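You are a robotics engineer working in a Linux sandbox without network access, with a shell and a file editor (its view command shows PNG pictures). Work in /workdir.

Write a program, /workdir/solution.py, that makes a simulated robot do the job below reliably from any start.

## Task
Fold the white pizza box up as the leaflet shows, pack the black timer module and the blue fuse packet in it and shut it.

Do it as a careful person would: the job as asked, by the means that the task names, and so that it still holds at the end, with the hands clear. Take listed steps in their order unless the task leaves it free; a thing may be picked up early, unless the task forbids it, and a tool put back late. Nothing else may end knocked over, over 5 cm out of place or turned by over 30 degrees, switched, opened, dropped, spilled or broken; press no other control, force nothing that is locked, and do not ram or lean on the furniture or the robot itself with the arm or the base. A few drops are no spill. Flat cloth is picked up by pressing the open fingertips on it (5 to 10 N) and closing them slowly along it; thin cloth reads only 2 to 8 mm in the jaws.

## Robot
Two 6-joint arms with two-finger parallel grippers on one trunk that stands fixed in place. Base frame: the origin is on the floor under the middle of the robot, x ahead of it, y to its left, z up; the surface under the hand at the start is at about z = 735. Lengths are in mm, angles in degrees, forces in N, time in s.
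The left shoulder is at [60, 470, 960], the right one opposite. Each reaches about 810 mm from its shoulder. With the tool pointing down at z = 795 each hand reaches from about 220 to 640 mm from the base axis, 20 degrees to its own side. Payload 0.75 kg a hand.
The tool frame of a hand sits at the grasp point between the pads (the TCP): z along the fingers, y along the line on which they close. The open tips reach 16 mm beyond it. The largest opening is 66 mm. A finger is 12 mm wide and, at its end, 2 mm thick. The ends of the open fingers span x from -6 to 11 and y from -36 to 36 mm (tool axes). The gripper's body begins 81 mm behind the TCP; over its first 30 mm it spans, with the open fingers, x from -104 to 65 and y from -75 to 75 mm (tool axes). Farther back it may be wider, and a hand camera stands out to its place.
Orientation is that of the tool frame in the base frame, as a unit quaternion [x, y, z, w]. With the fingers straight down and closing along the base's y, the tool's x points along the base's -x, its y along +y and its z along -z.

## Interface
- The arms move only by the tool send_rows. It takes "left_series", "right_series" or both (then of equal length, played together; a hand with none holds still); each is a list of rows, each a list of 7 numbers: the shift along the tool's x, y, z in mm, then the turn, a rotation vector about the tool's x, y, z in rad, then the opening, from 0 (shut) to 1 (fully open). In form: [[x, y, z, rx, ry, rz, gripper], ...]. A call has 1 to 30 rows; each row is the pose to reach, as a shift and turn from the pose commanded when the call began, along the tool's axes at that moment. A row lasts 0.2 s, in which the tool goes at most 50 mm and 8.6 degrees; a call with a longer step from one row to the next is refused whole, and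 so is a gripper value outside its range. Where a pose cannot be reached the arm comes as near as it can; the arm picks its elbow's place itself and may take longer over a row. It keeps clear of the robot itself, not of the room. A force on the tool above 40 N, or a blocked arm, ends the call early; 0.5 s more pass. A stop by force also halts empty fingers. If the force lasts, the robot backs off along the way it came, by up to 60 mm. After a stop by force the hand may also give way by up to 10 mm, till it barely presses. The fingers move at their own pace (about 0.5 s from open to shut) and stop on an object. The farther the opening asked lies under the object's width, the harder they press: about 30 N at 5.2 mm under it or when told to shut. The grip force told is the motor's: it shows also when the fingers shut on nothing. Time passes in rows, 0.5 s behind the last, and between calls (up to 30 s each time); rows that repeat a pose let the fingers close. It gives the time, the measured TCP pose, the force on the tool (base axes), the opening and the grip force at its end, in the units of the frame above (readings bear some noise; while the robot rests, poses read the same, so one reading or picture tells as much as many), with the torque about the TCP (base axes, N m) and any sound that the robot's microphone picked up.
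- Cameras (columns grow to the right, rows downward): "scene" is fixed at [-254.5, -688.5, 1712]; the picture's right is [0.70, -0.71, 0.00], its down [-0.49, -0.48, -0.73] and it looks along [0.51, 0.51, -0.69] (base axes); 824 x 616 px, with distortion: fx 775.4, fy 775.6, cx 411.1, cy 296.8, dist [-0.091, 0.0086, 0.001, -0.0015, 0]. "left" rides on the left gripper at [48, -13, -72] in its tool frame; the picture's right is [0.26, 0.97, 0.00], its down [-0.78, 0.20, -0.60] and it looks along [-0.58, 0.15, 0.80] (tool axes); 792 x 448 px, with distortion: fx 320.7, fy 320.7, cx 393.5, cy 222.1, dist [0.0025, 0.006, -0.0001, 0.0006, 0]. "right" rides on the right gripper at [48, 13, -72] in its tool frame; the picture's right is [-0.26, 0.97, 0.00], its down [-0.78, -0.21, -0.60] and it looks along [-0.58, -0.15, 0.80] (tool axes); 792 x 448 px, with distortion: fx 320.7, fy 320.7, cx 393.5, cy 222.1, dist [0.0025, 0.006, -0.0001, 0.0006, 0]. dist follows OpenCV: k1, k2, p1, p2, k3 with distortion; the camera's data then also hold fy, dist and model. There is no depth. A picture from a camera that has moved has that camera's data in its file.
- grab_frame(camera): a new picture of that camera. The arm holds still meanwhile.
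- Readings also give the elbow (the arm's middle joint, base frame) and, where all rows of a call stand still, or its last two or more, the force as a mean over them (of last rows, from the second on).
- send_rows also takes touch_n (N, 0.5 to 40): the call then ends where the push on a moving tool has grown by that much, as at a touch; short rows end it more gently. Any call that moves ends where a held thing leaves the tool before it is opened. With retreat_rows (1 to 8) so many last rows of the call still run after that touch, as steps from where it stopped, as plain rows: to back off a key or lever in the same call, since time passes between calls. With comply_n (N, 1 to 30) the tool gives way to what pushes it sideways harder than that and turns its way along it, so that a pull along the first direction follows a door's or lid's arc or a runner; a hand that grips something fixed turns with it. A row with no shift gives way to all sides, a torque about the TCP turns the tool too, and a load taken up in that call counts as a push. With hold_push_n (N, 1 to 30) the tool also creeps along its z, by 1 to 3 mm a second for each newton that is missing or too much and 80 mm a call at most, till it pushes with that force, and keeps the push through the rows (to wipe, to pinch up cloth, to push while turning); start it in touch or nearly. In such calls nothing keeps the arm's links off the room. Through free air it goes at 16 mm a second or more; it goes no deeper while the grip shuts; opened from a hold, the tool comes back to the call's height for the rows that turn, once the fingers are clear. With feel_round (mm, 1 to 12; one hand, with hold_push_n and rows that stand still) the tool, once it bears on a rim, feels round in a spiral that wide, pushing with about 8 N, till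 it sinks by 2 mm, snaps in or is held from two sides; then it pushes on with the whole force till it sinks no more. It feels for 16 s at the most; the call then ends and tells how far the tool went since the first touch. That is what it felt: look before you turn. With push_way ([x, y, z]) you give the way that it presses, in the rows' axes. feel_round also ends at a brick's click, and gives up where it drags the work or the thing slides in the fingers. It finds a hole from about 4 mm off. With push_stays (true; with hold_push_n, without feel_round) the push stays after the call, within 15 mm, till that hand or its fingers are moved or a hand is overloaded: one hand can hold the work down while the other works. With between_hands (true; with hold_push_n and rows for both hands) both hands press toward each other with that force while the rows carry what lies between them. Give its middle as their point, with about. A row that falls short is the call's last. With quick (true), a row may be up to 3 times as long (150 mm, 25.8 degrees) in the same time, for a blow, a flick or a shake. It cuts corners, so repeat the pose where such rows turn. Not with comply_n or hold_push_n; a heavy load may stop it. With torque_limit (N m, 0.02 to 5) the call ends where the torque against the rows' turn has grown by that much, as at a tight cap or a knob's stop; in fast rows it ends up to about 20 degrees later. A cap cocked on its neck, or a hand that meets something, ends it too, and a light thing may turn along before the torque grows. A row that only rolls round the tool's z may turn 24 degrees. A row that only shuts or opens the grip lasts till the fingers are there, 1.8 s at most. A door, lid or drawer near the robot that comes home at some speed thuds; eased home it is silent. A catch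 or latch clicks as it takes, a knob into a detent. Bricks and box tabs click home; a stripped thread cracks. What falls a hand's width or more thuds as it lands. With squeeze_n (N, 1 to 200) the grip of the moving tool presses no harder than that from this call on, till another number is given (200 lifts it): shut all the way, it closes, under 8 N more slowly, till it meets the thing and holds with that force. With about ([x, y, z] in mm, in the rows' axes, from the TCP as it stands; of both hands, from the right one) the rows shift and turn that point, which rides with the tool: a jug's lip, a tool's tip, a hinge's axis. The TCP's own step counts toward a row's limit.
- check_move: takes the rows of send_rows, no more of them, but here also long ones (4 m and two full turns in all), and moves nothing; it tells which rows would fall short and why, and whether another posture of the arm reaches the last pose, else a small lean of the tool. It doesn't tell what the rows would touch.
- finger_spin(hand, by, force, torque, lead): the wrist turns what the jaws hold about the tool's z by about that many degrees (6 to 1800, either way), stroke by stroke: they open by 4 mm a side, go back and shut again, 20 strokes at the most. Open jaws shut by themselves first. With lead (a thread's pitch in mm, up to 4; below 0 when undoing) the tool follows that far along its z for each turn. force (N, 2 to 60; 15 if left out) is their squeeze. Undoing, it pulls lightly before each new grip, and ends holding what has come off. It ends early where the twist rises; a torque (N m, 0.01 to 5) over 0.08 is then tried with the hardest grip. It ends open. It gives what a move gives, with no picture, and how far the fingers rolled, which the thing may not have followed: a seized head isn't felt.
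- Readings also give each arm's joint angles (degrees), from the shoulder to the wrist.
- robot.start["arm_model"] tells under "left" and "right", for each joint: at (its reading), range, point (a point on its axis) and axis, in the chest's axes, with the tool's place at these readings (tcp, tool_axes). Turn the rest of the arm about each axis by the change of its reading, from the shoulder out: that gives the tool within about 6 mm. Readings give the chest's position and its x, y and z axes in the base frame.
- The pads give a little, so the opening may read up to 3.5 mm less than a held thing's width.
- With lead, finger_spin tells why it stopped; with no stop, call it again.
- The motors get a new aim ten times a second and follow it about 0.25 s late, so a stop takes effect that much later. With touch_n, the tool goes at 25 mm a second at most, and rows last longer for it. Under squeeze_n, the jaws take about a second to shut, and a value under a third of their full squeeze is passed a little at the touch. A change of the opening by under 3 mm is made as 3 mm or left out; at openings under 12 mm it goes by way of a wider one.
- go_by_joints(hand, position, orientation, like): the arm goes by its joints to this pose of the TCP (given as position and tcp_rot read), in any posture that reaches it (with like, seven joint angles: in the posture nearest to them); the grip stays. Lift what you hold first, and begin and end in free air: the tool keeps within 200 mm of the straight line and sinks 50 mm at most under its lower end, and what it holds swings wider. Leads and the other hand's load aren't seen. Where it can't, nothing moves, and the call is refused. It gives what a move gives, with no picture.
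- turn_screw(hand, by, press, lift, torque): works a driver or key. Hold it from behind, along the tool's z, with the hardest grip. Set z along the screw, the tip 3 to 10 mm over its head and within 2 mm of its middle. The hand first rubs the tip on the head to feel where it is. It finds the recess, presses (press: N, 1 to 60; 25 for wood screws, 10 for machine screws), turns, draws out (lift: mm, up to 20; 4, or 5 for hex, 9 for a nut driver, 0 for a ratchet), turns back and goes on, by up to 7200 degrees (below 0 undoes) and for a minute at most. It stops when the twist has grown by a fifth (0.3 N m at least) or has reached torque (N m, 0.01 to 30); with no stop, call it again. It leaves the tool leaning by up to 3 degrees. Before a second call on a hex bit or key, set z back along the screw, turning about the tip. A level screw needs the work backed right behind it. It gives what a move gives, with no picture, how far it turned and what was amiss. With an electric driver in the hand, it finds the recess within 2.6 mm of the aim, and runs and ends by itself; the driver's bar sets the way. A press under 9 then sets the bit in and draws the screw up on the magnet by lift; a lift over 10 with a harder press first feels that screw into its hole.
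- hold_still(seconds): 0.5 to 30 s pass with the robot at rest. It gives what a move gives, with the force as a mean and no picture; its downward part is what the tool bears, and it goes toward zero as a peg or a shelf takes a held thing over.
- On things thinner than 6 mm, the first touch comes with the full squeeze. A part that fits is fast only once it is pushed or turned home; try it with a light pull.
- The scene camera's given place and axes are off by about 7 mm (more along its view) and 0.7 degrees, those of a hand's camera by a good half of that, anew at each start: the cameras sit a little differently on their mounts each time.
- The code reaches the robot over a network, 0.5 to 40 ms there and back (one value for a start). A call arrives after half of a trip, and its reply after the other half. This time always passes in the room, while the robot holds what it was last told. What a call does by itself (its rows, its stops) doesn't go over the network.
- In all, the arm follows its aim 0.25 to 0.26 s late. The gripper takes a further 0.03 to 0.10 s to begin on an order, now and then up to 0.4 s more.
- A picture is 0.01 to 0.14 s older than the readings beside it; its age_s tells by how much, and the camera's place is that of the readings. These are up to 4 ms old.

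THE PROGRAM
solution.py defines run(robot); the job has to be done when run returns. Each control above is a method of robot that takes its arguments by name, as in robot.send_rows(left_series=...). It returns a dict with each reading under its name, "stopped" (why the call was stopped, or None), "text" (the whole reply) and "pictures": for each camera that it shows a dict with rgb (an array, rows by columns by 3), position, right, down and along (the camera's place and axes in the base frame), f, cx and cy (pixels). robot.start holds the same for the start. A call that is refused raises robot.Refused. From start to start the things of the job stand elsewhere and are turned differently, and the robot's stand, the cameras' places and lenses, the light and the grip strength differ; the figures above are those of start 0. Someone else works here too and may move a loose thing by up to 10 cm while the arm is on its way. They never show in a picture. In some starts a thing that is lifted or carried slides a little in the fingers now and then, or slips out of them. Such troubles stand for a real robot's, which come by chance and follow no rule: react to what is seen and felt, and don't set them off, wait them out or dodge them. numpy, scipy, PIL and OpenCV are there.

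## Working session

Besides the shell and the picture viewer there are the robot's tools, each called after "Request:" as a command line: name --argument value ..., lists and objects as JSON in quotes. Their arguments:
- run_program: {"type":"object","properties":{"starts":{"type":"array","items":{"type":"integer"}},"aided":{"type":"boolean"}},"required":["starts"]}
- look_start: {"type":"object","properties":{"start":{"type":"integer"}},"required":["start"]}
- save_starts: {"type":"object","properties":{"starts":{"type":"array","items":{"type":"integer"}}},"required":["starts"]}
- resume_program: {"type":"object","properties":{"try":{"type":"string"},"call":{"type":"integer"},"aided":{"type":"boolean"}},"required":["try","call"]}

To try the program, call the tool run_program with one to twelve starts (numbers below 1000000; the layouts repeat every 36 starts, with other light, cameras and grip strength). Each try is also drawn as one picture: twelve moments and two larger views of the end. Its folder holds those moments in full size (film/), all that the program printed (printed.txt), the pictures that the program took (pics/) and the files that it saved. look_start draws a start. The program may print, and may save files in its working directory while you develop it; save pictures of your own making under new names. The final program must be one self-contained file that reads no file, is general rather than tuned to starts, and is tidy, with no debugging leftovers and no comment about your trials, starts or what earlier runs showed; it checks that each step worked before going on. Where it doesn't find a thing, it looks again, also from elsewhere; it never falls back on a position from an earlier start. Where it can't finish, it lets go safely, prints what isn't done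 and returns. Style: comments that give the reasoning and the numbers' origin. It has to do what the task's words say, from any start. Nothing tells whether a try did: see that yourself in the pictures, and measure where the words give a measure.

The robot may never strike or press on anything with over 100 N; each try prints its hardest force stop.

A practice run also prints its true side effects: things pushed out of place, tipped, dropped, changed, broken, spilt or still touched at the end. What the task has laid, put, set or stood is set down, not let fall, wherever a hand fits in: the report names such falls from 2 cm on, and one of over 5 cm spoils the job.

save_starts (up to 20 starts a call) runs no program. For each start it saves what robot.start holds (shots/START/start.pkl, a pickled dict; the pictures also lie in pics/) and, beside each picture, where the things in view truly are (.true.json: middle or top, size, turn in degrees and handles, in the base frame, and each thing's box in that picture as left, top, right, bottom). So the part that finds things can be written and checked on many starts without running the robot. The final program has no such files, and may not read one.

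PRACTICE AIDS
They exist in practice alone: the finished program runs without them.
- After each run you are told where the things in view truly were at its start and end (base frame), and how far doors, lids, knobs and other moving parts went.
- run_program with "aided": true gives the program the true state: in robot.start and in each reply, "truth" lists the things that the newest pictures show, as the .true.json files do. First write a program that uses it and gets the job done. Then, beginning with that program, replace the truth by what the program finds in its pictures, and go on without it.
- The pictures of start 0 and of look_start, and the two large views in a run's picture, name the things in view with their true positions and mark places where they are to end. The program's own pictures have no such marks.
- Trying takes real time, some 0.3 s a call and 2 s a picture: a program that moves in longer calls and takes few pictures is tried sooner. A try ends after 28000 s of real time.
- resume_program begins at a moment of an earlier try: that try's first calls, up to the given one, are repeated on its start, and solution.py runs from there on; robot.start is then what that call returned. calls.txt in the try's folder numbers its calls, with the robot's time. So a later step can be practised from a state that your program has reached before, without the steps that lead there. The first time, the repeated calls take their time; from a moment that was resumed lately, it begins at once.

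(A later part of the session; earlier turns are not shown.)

```bash
cd /workdir; mkdir -p tmp; python3 -c "
import pickle,numpy as np
from PIL import Image,ImageDraw
for k in range(3):
    W=Image.new('RGB',(4*500,3*374))
    for i in range(12):
        s=k*12+i
        st=pickle.load(open(f'shots/{s}/start.pkl','rb'))
        im=Image.fromarray(st['pictures']['scene']['rgb']).resize((500,374),Image.LANCZOS)
        ImageDraw.Draw(im).text((5,5),str(s),fill=(255,0,0))
        W.paste(im,((i%4)*500,(i//4)*374))
    W.save(f'tmp/m{k}.png')
"
```

```text
(no output)
```

View /workdir/tmp/m0.png

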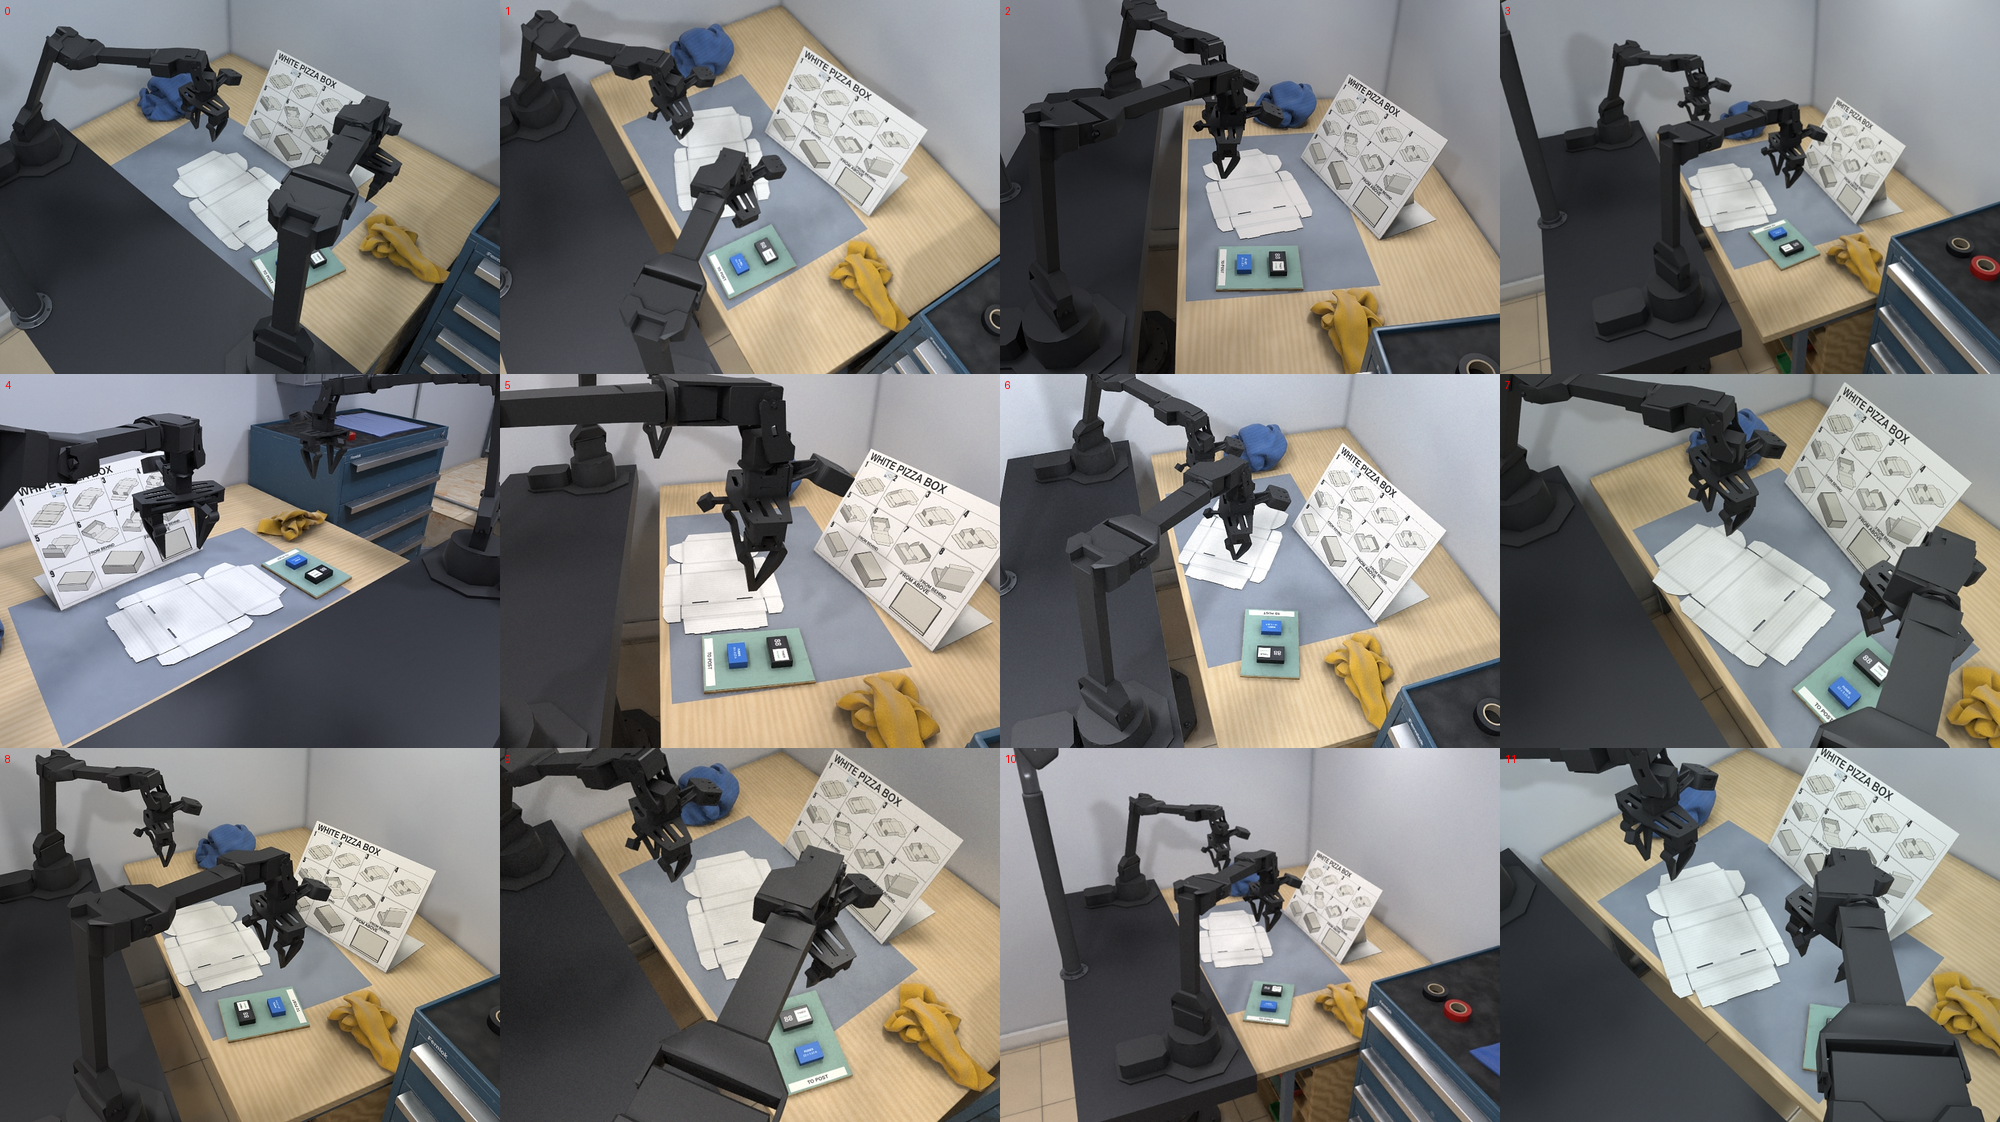

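View /workdir/tmp/m1.png

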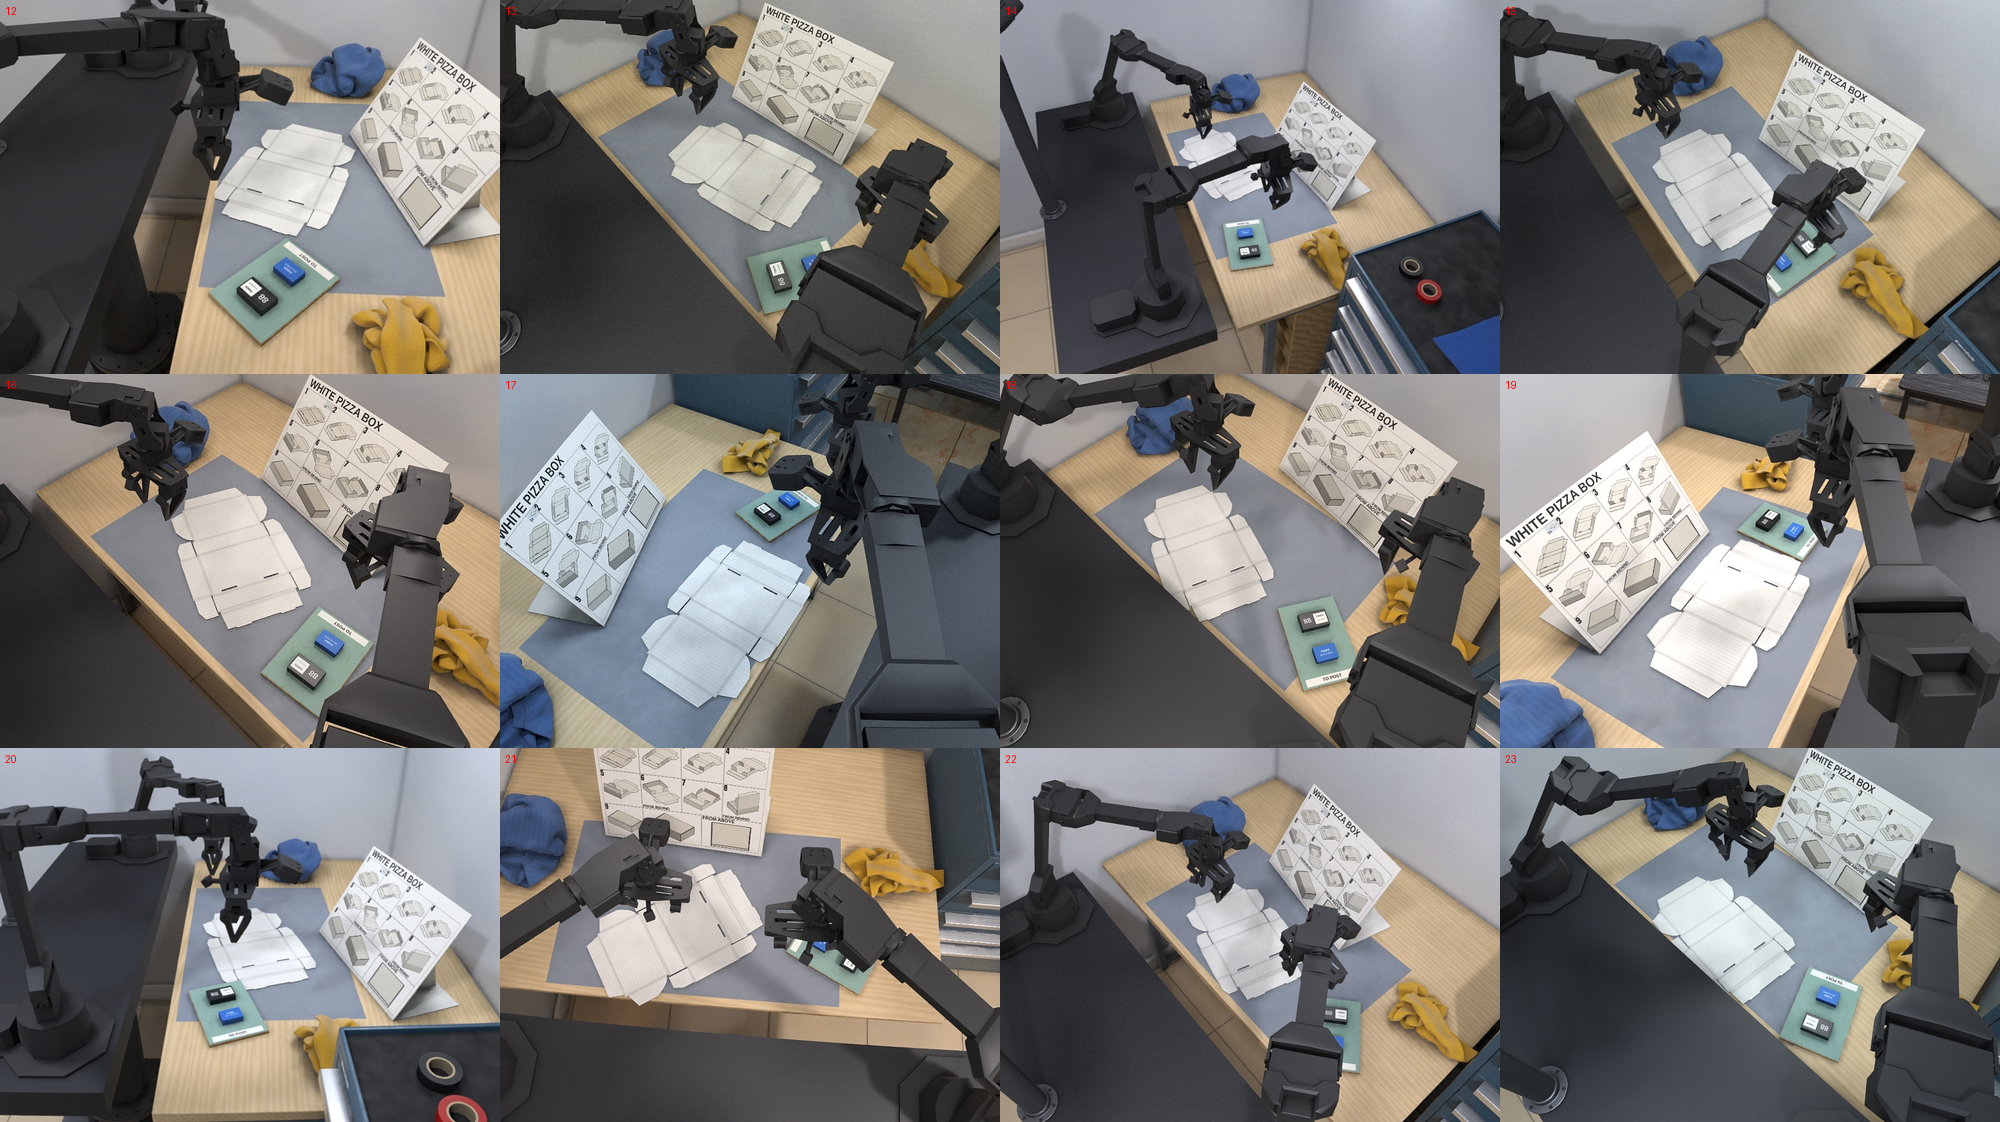

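View /workdir/tmp/m2.png

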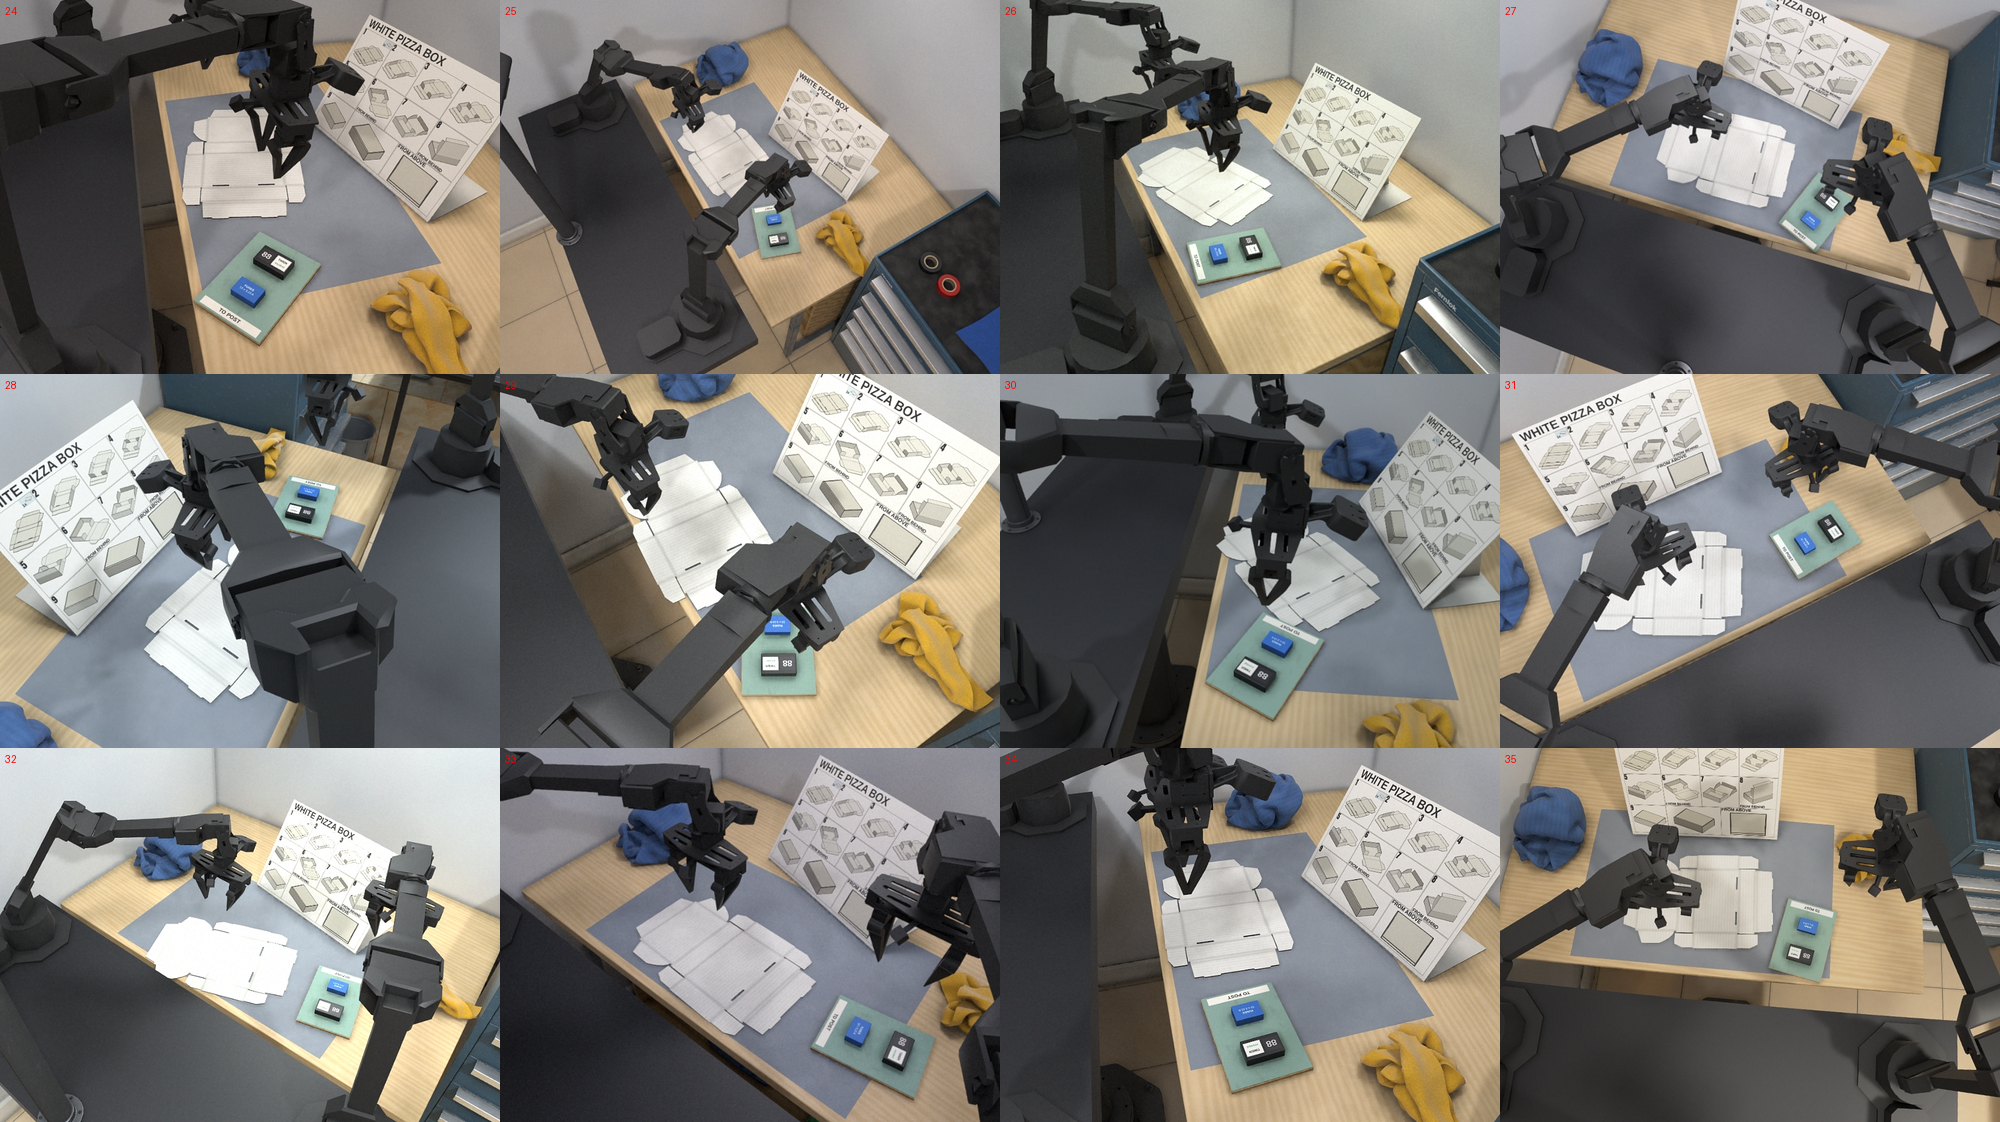

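```bash
cd /workdir; python3 -c "
import pickle,numpy as np,cv2
from PIL import Image,ImageDraw
for s in range(36):
    st=pickle.load(open(f'shots/{s}/start.pkl','rb'))
    p=st['pictures']
    print(s,p['scene']['position'],round(p['scene']['f']),p['scene']['rgb'].shape,'|',p['left']['f'],p['left']['rgb'].shape,p['left']['dist'],p['left']['model'],st['left_position'],st['right_position'],st['chest position'])
st=pickle.load(open(f'shots/29/start.pkl','rb'))
im=st['pictures']['scene']['rgb']
Image.fromarray(im[0:350,440:824]).resize((1536,1400),Image.LANCZOS).save('tmp/a.png')
"
```

```text
0 [-254.5 -688.5 1712. ] 775 (616, 824, 3) | 320.7 (448, 792, 3) [ 0.0025  0.006  -0.0001  0.0006  0.    ] radial [348.2, 55.6, 992.3] [409.6, -362.6, 1022.0] [-0.1, 0.0, 959.9]
1 [ 131.5 -652.6 1906.8] 775 (616, 824, 3) | 320.7 (448, 792, 3) [ 0.0025  0.006  -0.0001  0.0006  0.    ] radial [347.1, 65.6, 1026.4] [363.7, -205.0, 986.3] [-0.0, -0.1, 960.1]
2 [  348.  -1021.8  1574.8] 775 (616, 824, 3) | 320.7 (448, 792, 3) [ 0.0025  0.006  -0.0001  0.0006  0.    ] radial [347.7, 57.2, 975.9] [371.6, -190.4, 1017.1] [0.0, -0.0, 959.9]
3 [  -70.1 -1282.8  1699.1] 775 (616, 824, 3) | 320.7 (448, 792, 3) [ 0.0025  0.006  -0.0001  0.0006  0.    ] radial [285.3, 44.8, 1041.9] [419.7, -313.2, 1016.6] [0.1, -0.0, 960.0]
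4 [-211.9  380.3 1314.9] 662 (616, 824, 3) | 320.7 (448, 792, 3) [ 0.0025  0.006  -0.0001  0.0006  0.    ] radial [336.1, 107.5, 979.4] [446.8, -369.4, 988.7] [-0.2, -0.0, 959.9]
5 [ 316.2 -777.8 1325.5] 674 (616, 824, 3) | 320.7 (448, 792, 3) [ 0.0025  0.006  -0.0001  0.0006  0.    ] radial [284.0, 54.9, 1059.0] [392.0, -353.7, 1035.2] [-0.1, 0.1, 960.1]
6 [ 196.8 -929.  1729.1] 775 (616, 824, 3) | 320.7 (448, 792, 3) [ 0.0025  0.006  -0.0001  0.0006  0.    ] radial [344.2, 79.3, 967.2] [368.1, -196.9, 1009.7] [-0.0, -0.0, 960.0]
7 [  80.3 -410.2 1517.2] 733 (616, 824, 3) | 320.7 (448, 792, 3) [ 0.0025  0.006  -0.0001  0.0006  0.    ] radial [345.0, 71.6, 993.0] [417.5, -266.2, 979.4] [-0.2, -0.0, 960.0]
8 [ 119.9 -964.1 1594.6] 775 (616, 824, 3) | 320.7 (448, 792, 3) [ 0.0025  0.006  -0.0001  0.0006  0.    ] radial [335.0, 114.0, 1039.1] [443.0, -324.7, 1005.2] [0.0, -0.1, 960.1]
9 [ 108.6 -505.5 1561.6] 680 (616, 824, 3) | 320.7 (448, 792, 3) [ 0.0025  0.006  -0.0001  0.0006  0.    ] radial [287.6, 20.4, 1047.9] [363.7, -266.5, 1021.6] [-0.1, -0.0, 960.2]
10 [ -122.5 -1322.9  1704.4] 775 (616, 824, 3) | 320.7 (448, 792, 3) [ 0.0025  0.006  -0.0001  0.0006  0.    ] radial [329.5, 128.3, 1054.5] [350.1, -227.7, 1019.6] [0.0, -0.1, 959.9]
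11 [  -6.3 -407.  1548.9] 750 (616, 824, 3) | 320.7 (448, 792, 3) [ 0.0025  0.006  -0.0001  0.0006  0.    ] radial [280.0, 71.3, 1056.2] [360.3, -211.3, 978.2] [-0.1, -0.2, 960.0]
12 [ 449.3 -765.  1389.4] 733 (616, 824, 3) | 320.7 (448, 792, 3) [ 0.0025  0.006  -0.0001  0.0006  0.    ] radial [277.6, 82.8, 1064.4] [355.9, -217.7, 992.8] [-0.0, -0.2, 959.9]
13 [  -2.8 -465.3 1574.6] 661 (616, 824, 3) | 320.7 (448, 792, 3) [ 0.0025  0.006  -0.0001  0.0006  0.    ] radial [340.2, 93.1, 1019.3] [417.7, -367.4, 972.2] [-0.2, 0.1, 960.1]
14 [   27.4 -1202.6  2015.5] 775 (616, 824, 3) | 320.7 (448, 792, 3) [ 0.0025  0.006  -0.0001  0.0006  0.    ] radial [345.9, 70.4, 972.7] [418.4, -389.4, 1051.6] [0.1, -0.0, 960.1]
15 [  89.8 -621.  1841.8] 775 (616, 824, 3) | 320.7 (448, 792, 3) [ 0.0025  0.006  -0.0001  0.0006  0.    ] radial [337.6, 104.0, 1032.8] [463.3, -298.6, 989.0] [-0.1, 0.0, 960.0]
16 [  32.6 -411.5 1570. ] 738 (616, 824, 3) | 320.7 (448, 792, 3) [ 0.0025  0.006  -0.0001  0.0006  0.    ] radial [330.7, 124.5, 980.6] [411.1, -297.5, 1043.2] [-0.0, 0.1, 960.1]
17 [ 191.9  467.  1520.3] 663 (616, 824, 3) | 320.7 (448, 792, 3) [ 0.0025  0.006  -0.0001  0.0006  0.    ] radial [274.1, 93.3, 1068.5] [360.4, -210.2, 999.7] [0.1, -0.0, 960.0]
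18 [  -3.5 -393.2 1569.8] 645 (616, 824, 3) | 320.7 (448, 792, 3) [ 0.0025  0.006  -0.0001  0.0006  0.    ] radial [350.5, 36.6, 1028.0] [427.8, -374.2, 1015.1] [-0.1, -0.0, 960.1]
19 [ 176.5  508.6 1476.5] 659 (616, 824, 3) | 320.7 (448, 792, 3) [ 0.0025  0.006  -0.0001  0.0006  0.    ] radial [285.1, 46.9, 1051.2] [372.4, -189.1, 1024.4] [-0.0, -0.0, 959.9]
20 [  409.5 -1152.   1497.2] 775 (616, 824, 3) | 320.7 (448, 792, 3) [ 0.0025  0.006  -0.0001  0.0006  0.    ] radial [351.9, 23.8, 983.3] [408.4, -397.8, 1044.6] [0.1, -0.1, 959.9]
21 [ 118.7  -49.4 1715.8] 684 (616, 824, 3) | 320.7 (448, 792, 3) [ 0.0025  0.006  -0.0001  0.0006  0.    ] radial [393.2, 139.5, 971.8] [324.3, -140.1, 1035.4] [-0.1, -0.2, 960.0]
22 [ -48.9 -536.4 1842.5] 775 (616, 824, 3) | 320.7 (448, 792, 3) [ 0.0025  0.006  -0.0001  0.0006  0.    ] radial [386.8, 157.2, 979.3] [368.3, -196.5, 1004.3] [0.1, -0.0, 960.1]
23 [ -37.  -382.4 1569.7] 624 (616, 824, 3) | 320.7 (448, 792, 3) [ 0.0025  0.006  -0.0001  0.0006  0.    ] radial [351.9, 28.9, 1012.0] [405.2, -308.6, 1015.2] [0.0, 0.0, 959.8]
24 [ 227.3 -761.7 1422.9] 764 (616, 824, 3) | 320.7 (448, 792, 3) [ 0.0025  0.006  -0.0001  0.0006  0.    ] radial [340.3, 93.6, 1004.0] [384.5, -253.7, 1011.4] [0.1, -0.1, 960.1]
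25 [ 1.5000e+00 -8.9770e+02  2.2377e+03] 775 (616, 824, 3) | 320.7 (448, 792, 3) [ 0.0025  0.006  -0.0001  0.0006  0.    ] radial [286.1, 41.1, 1068.5] [404.9, -291.1, 975.8] [-0.2, -0.0, 960.2]
26 [  61.9 -961.8 1534.9] 775 (616, 824, 3) | 320.7 (448, 792, 3) [ 0.0025  0.006  -0.0001  0.0006  0.    ] radial [337.8, 103.1, 1025.7] [373.4, -185.1, 994.5] [0.0, -0.0, 960.0]
27 [ 182.5  -84.  1696.9] 534 (616, 824, 3) | 320.7 (448, 792, 3) [ 0.0025  0.006  -0.0001  0.0006  0.    ] radial [402.0, 109.8, 960.4] [335.4, -249.3, 1048.3] [-0.1, -0.2, 959.9]
28 [ 132.5  520.8 1480.5] 705 (616, 824, 3) | 320.7 (448, 792, 3) [ 0.0025  0.006  -0.0001  0.0006  0.    ] radial [394.8, 135.3, 962.1] [318.2, -153.0, 1041.2] [-0.0, 0.1, 960.2]
29 [ 240.3 -522.2 1617.3] 775 (616, 824, 3) | 320.7 (448, 792, 3) [ 0.0025  0.006  -0.0001  0.0006  0.    ] radial [351.8, 20.8, 972.0] [433.1, -322.0, 983.8] [0.1, 0.0, 960.1]
30 [ 385.5 -762.2 1410.6] 735 (616, 824, 3) | 320.7 (448, 792, 3) [ 0.0025  0.006  -0.0001  0.0006  0.    ] radial [342.5, 83.1, 965.0] [372.2, -304.5, 985.9] [0.0, -0.1, 960.0]
31 [  65.7   99.3 1751.5] 696 (616, 824, 3) | 320.7 (448, 792, 3) [ 0.0025  0.006  -0.0001  0.0006  0.    ] radial [326.1, 136.4, 1017.8] [375.2, -182.3, 1008.1] [-0.0, 0.1, 960.1]
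32 [-307.5 -517.6 1719.1] 775 (616, 824, 3) | 320.7 (448, 792, 3) [ 0.0025  0.006  -0.0001  0.0006  0.    ] radial [350.0, 45.3, 977.5] [423.0, -354.7, 1045.9] [-0.1, 0.1, 960.0]
33 [ -62.9 -368.  1471.9] 735 (616, 824, 3) | 320.7 (448, 792, 3) [ 0.0025  0.006  -0.0001  0.0006  0.    ] radial [347.3, 57.5, 976.6] [366.7, -292.2, 1030.1] [-0.1, 0.2, 959.8]
34 [ 295.8 -758.7 1415. ] 775 (616, 824, 3) | 320.7 (448, 792, 3) [ 0.0025  0.006  -0.0001  0.0006  0.    ] radial [349.2, 44.1, 981.9] [348.4, -230.2, 1065.6] [-0.0, 0.2, 959.8]
35 [ 147.1 -119.8 1711.7] 610 (616, 824, 3) | 320.7 (448, 792, 3) [ 0.0025  0.006  -0.0001  0.0006  0.    ] radial [346.5, 68.7, 1008.5] [416.9, -322.5, 1046.5] [-0.0, -0.0, 960.1]
```

View /workdir/tmp/a.png

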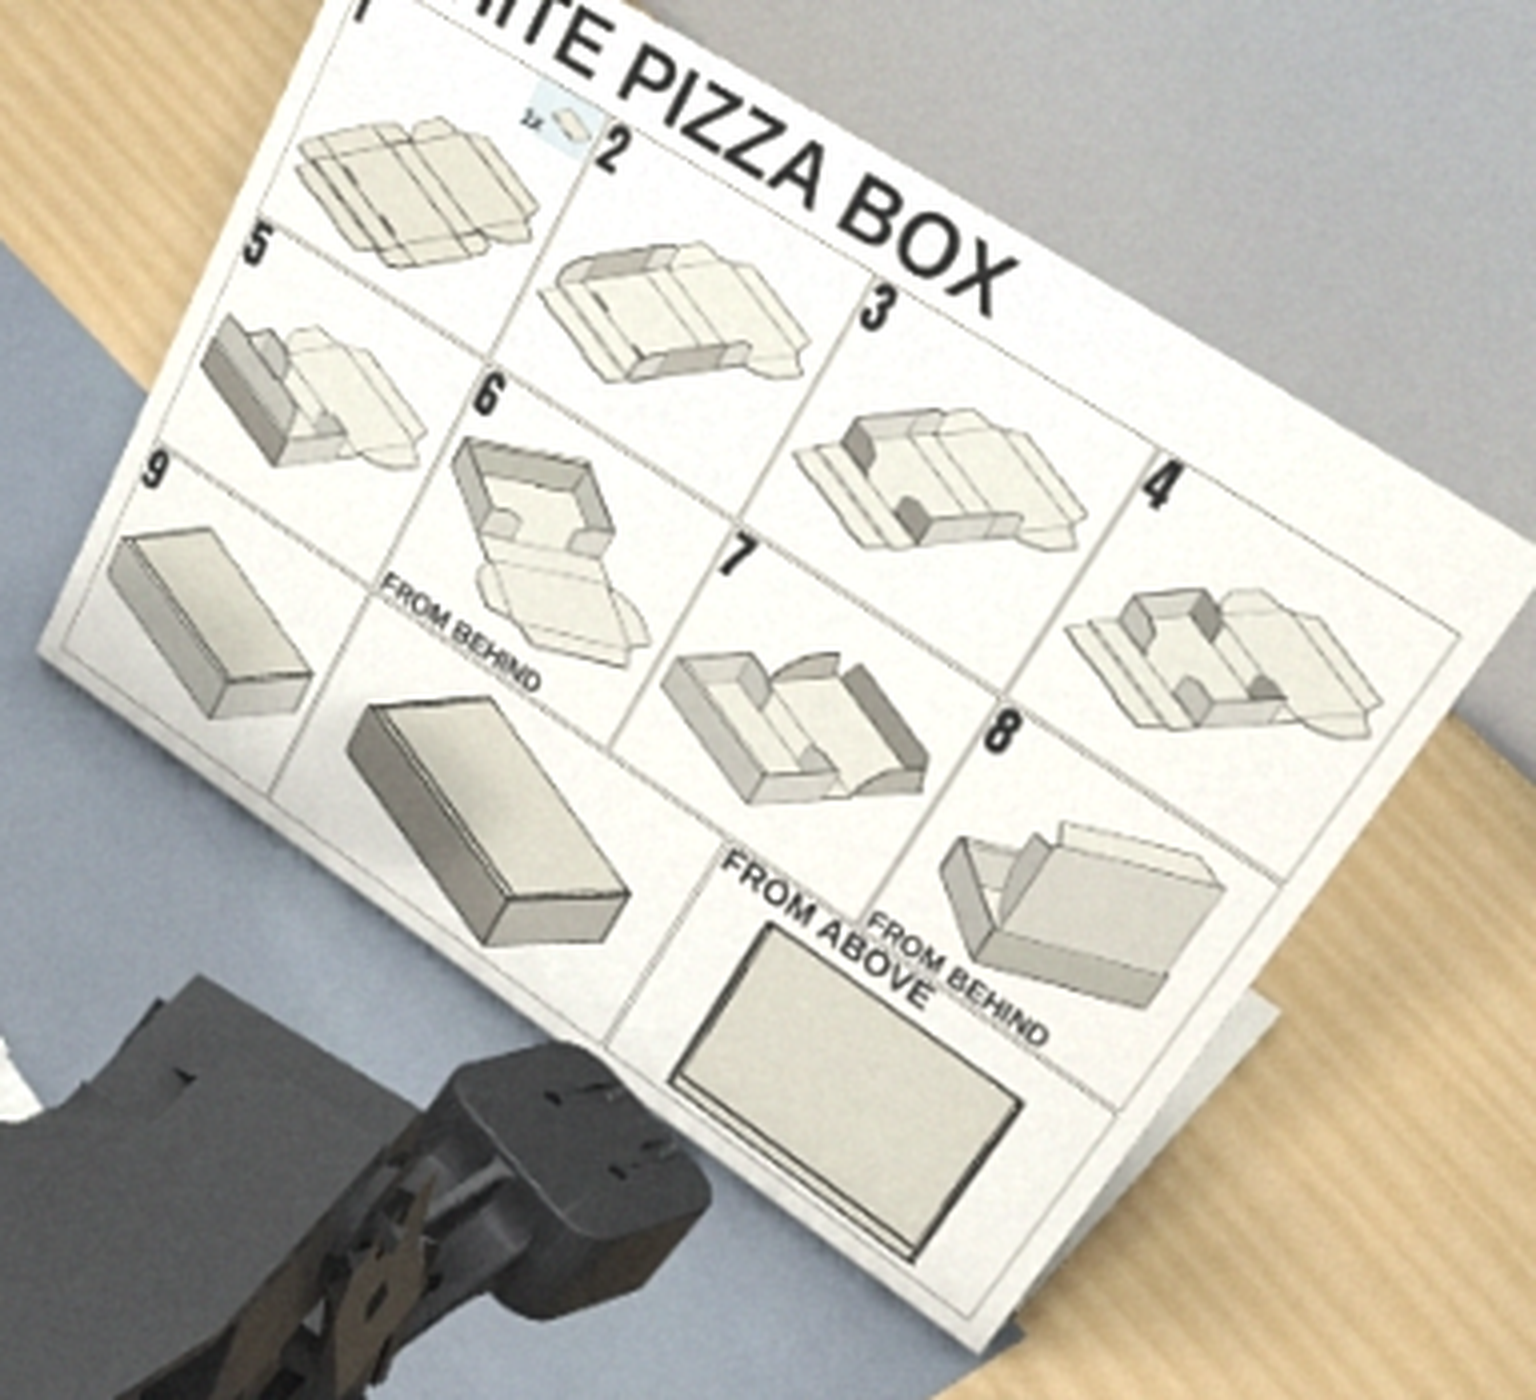

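```bash
cd /workdir; cat > lib0.py <<'EOF'
import numpy as np, time, pickle
from scipy.spatial.transform import Rotation as Rot
np.set_printoptions(precision=1, suppress=True, linewidth=160)
def unit(v):
    v=np.asarray(v,float); return v/np.linalg.norm(v)
def rotv(axis,deg): return Rot.from_rotvec(unit(axis)*np.radians(deg)).as_matrix()
def frame(z,y):
    z=unit(z); y=np.asarray(y,float); y=unit(y-z*(y@z)); return np.column_stack([np.cross(y,z),y,z])
DOWN=frame([0,0,-1],[0,1,0])
def pose_of(r,h): return np.array(r[h+'_position'],float), Rot.from_quat(r[h+'_tcp_rot']).as_matrix()
EOF
cat lib0.py > solution.py; cat >> solution.py <<'EOF'
def run(robot):
    r=robot.start
    print([a for a in dir(robot) if not a.startswith('_')])
    def show(tag,r,t0):
        print('##',tag,'real',round(time.time()-t0,2),list(r.keys()),'pics',list(r.get('pictures',{}).keys()))
        print(r['text'])
    t0=time.time()
    r=robot.send_rows(left_series=[[0,0,-10,0,0,0,1]]); show('rows',r,t0)
    t0=time.time()
    r=robot.check_move(left_series=[[0,0,100,0,0,0,1],[-400,0,100,0,0,0,1]]); show('check',r,t0)
    R=rotv([0,1,0],0)@DOWN
    t0=time.time()
    r=robot.go_by_joints(hand='right',position=[300,-400,1000],orientation=list(Rot.from_matrix(DOWN).as_quat())); show('gbj',r,t0)
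    # left hand looks at blank
    for i,(p,R) in enumerate([([330,60,900],DOWN),([330,0,860],rotv([0,1,0],15)@DOWN),([340,100,880],rotv([0,1,0],20)@DOWN),([450,50,900],rotv([0,1,0],-25)@DOWN)]):
        t0=time.time()
        try:
            r=robot.go_by_joints(hand='left',position=p,orientation=list(Rot.from_matrix(R).as_quat())); show('gbj',r,t0)
        except robot.Refused as e: print('refused',e); continue
        t0=time.time()
        r=robot.grab_frame(camera='left'); show('grab',r,t0)
    r=robot.go_by_joints(hand='left',position=[300,300,1000],orientation=list(Rot.from_matrix(DOWN).as_quat()))
    r=robot.grab_frame(camera='scene')
    print(r.get('truth'))
EOF
```

```text
(no output)
```

Request:
run_program --starts '[0]' --aided true

```text
start 0: the program ran to its end; ended at 10 s after 13 calls; force stops 0; side effects: none; picture: runs/004_start0/film.png
truly, at the start (base frame, mm): white pizza box middle [403.0, -40.0, 736.0], turned -6.0 degrees; black timer module middle [387.0, -299.0, 752.0], turned -108.0 degrees; white pizza box inside top [403.0, -38.0, 738.0], turned -6.0 degrees; white pizza box left back ear middle [300.0, 55.0, 736.0], turned to 0.0 degrees (shut 90.0, open 0.0); white pizza box back wall middle [413.0, 43.0, 736.0], turned to -0.0 degrees (shut 90.0, open 0.0); white pizza box left lid wing middle [320.0, 135.0, 736.0], turned to 0.0 degrees (shut 90.0, open 0.0); white pizza box left side middle [291.0, -27.0, 736.0], turned to 0.0 degrees (shut 90.0, open 0.0); white pizza box lid middle [421.0, 121.0, 736.0], turned to -0.0 degrees (shut 90.0, open 0.0); small goods board middle [345.0, -284.0, 739.0], turned -108.0 degrees; white pizza box lid flap middle [430.0, 194.0, 736.0], turned to 0.0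 degrees (shut 90.0, open 0.0); white pizza box left front ear middle [281.0, -112.0, 736.0], turned to -0.0 degrees (shut 90.0, open 0.0); white pizza box front wall middle [394.0, -122.0, 736.0], turned to -0.0 degrees (shut 90.0, open 0.0); white pizza box right back ear middle [525.0, 30.0, 736.0], turned to 0.0 degrees (shut 90.0, open 0.0); yellow towel middle [559.0, -437.0, 759.0], its own corners [[577.0, -353.0, 738.0], [633.0, -443.0, 740.0], [591.0, -587.0, 748.0], [582.0, -372.0, 775.0]], 24% lying open; white pizza box right lid wing middle [524.0, 112.0, 736.0], turned to 0.0 degrees (shut 90.0, open 0.0); white pizza box right side middle [516.0, -52.0, 736.0], turned to 0.0 degrees (shut 90.0, open 0.0)
truly, at the end (base frame, mm): white pizza box middle [403.0, -40.0, 736.0], turned -6.0 degrees; black timer module middle [387.0, -299.0, 752.0], turned -108.0 degrees; white pizza box inside top [403.0, -38.0, 738.0], turned -6.0 degrees; blue fuse packet middle [311.0, -273.0, 752.0], turned -108.0 degrees; small goods board middle [345.0, -284.0, 739.0], turned -108.0 degrees; white pizza box left lid wing middle [320.0, 135.0, 736.0], turned to 0.0 degrees (shut 90.0, open 0.0); white pizza box lid flap middle [430.0, 194.0, 736.0], turned to 0.0 degrees (shut 90.0, open 0.0); white pizza box lid middle [421.0, 121.0, 736.0], turned to -0.0 degrees (shut 90.0, open 0.0); white pizza box left back ear middle [300.0, 55.0, 736.0], turned to 0.0 degrees (shut 90.0, open 0.0); yellow towel middle [559.0, -437.0, 759.0], its own corners [[577.0, -353.0, 738.0], [633.0, -443.0, 740.0], [591.0, -587.0, 748.0], [582.0, -372.0, 775.0]], 24% lying open; white pizza box inner wall middle [388.0, -171.0, 736.0], turned to 0.0 degrees (shut 90.0, open 0.0);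 white pizza box wall top middle [391.0, -147.0, 736.0], turned to -0.0 degrees (shut 90.0, open 0.0); white pizza box back wall middle [413.0, 43.0, 736.0], turned to -0.0 degrees (shut 90.0, open 0.0); white pizza box right lid wing middle [524.0, 112.0, 736.0], turned to 0.0 degrees (shut 90.0, open 0.0); white pizza box left front ear middle [281.0, -112.0, 736.0], turned to -0.0 degrees (shut 90.0, open 0.0); white pizza box front wall middle [394.0, -122.0, 736.0], turned to -0.0 degrees (shut 90.0, open 0.0)
truly, parts that move: white pizza box left back ear turns from 90 (shut) to 0 (open) degrees: 0 at the start, 0 to 0 on the way, 0 at the end; white pizza box back wall turns from 90 (shut) to 0 (open) degrees: -0 at the start, -0 to -0 on the way, -0 at the end; white pizza box left lid wing turns from 90 (shut) to 0 (open) degrees: 0 at the start, 0 to 0 on the way, 0 at the end; white pizza box left side turns from 90 (shut) to 0 (open) degrees: 0 at the start, 0 to 0 on the way, 0 at the end; white pizza box lid turns from 90 (shut) to 0 (open) degrees: -0 at the start, -0 to -0 on the way, -0 at the end; white pizza box lid flap turns from 90 (shut) to 0 (open) degrees: 0 at the start, 0 to 0 on the way, 0 at the end; white pizza box left front ear turns from 90 (shut) to 0 (open) degrees: -0 at the start, -0 to -0 on the way, -0 at the end; white pizza box front wall turns from 90 (shut) to 0 (open) degrees: -0 at the start, -0 to -0 on the way, -0 at the end
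'turns', 'axis': [0.11, 0.99, 0.0], 'pivot': [335.0, 131.0, 736.0], 'now': 0.0, 'shut_open': [90.0, 0.0]}, {'name': 'white pizza box lid flap', 'centre': [430.0, 194.0, 736.0], 'handles': [[431.0, 204.0, 736.0]], 'moves': 'turns', 'axis': [0.99, -0.11, 0.0], 'pivot': [428.0, 177.0, 736.0], 'now': 0.0, 'shut_open': [90.0, 0.0]}, {'name': 'white pizza box lid', 'centre': [421.0, 121.0, 736.0], 'moves': 'turns', 'axis': [0.99, -0.11, 0.0], 'pivot': [415.0, 64.0, 736.0], 'now': -0.0, 'shut_open': [90.0, 0.0]}, {'name': 'white pizza box left back ear', 'centre': [300.0, 55.0, 736.0], 'handles': [[311.0, 72.0, 736.0]], 'moves': 'turns', 'axis': [0.99, -0.11, 0.0], 'pivot': [297.0, 31.0, 736.0], 'now': 0.0, 'shut_open': [90.0, 0.0]}, {'name': 'yellow towel', 'centre': [559.0, -437.0, 759.0], 'corners': [[599.0, -322.0, 742.0], [489.0, -370.0, 749.0], [542.0, -580.0, 753.0], [591.0, -587.0, 748.0]], 'top_z': 811.0, 'own_corners': [[577.0, -353.0, 738.0], [633.0, -443.0, 740.0], [591.0, -587.0, 748.0], [582.0, -372.0, 775.0]], 'lies_open': 0.24}, {'name': 'white pizza box inner wall', 'centre': [388.0, -171.0, 736.0], 'handles': [[387.0, -184.0, 736.0]], 'moves': 'turns', 'axis': [-0.99, 0.11, 0.0], 'pivot': [391.0, -150.0, 736.0], 'now': 0.0, 'shut_open': [90.0, 0.0]}, {'name': 'white pizza box wall top', 'centre': [391.0, -147.0, 736.0], 'moves': 'turns', 'axis': [-0.99, 0.11, 0.0], 'pivot': [391.0, -143.0, 736.0], 'now': -0.0, 'shut_open': [90.0, 0.0]}, {'name': 'white pizza box back wall', 'centre': [413.0, 43.0, 736.0], 'moves': 'turns', 'axis': [0.99, -0.11, 0.0], 'pivot': [410.0, 22.0, 736.0], 'now': -0.0, 'shut_open': [90.0, 0.0]}, {'name': 'white pizza box right lid wing', 'centre': [524.0, 112.0, 736.0], 'handles': [[536.0, 120.0, 736.0]], 'moves': 'turns', 'axis': [-0.11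, -0.99, 0.0], 'pivot': [508.0, 111.0, 736.0], 'now': 0.0, 'shut_open': [90.0, 0.0]}, {'name': 'white pizza box left front ear', 'centre': [281.0, -112.0, 736.0], 'handles': [[288.0, -133.0, 736.0]], 'moves': 'turns', 'axis': [-0.99, 0.11, 0.0], 'pivot': [284.0, -85.0, 736.0], 'now': -0.0, 'shut_open': [90.0, 0.0]}, {'name': 'white pizza box front wall', 'centre': [394.0, -122.0, 736.0], 'moves': 'turns', 'axis': [-0.99, 0.11, 0.0], 'pivot': [396.0, -101.0, 736.0], 'now': -0.0, 'shut_open': [90.0, 0.0]}, {'name': 'white pizza box left side', 'centre': [291.0, -27.0, 736.0], 'moves': 'turns', 'axis': [0.11, 0.99, 0.0], 'pivot': [312.0, -29.0, 736.0], 'now': 0.0, 'shut_open': [90.0, 0.0]}]
```

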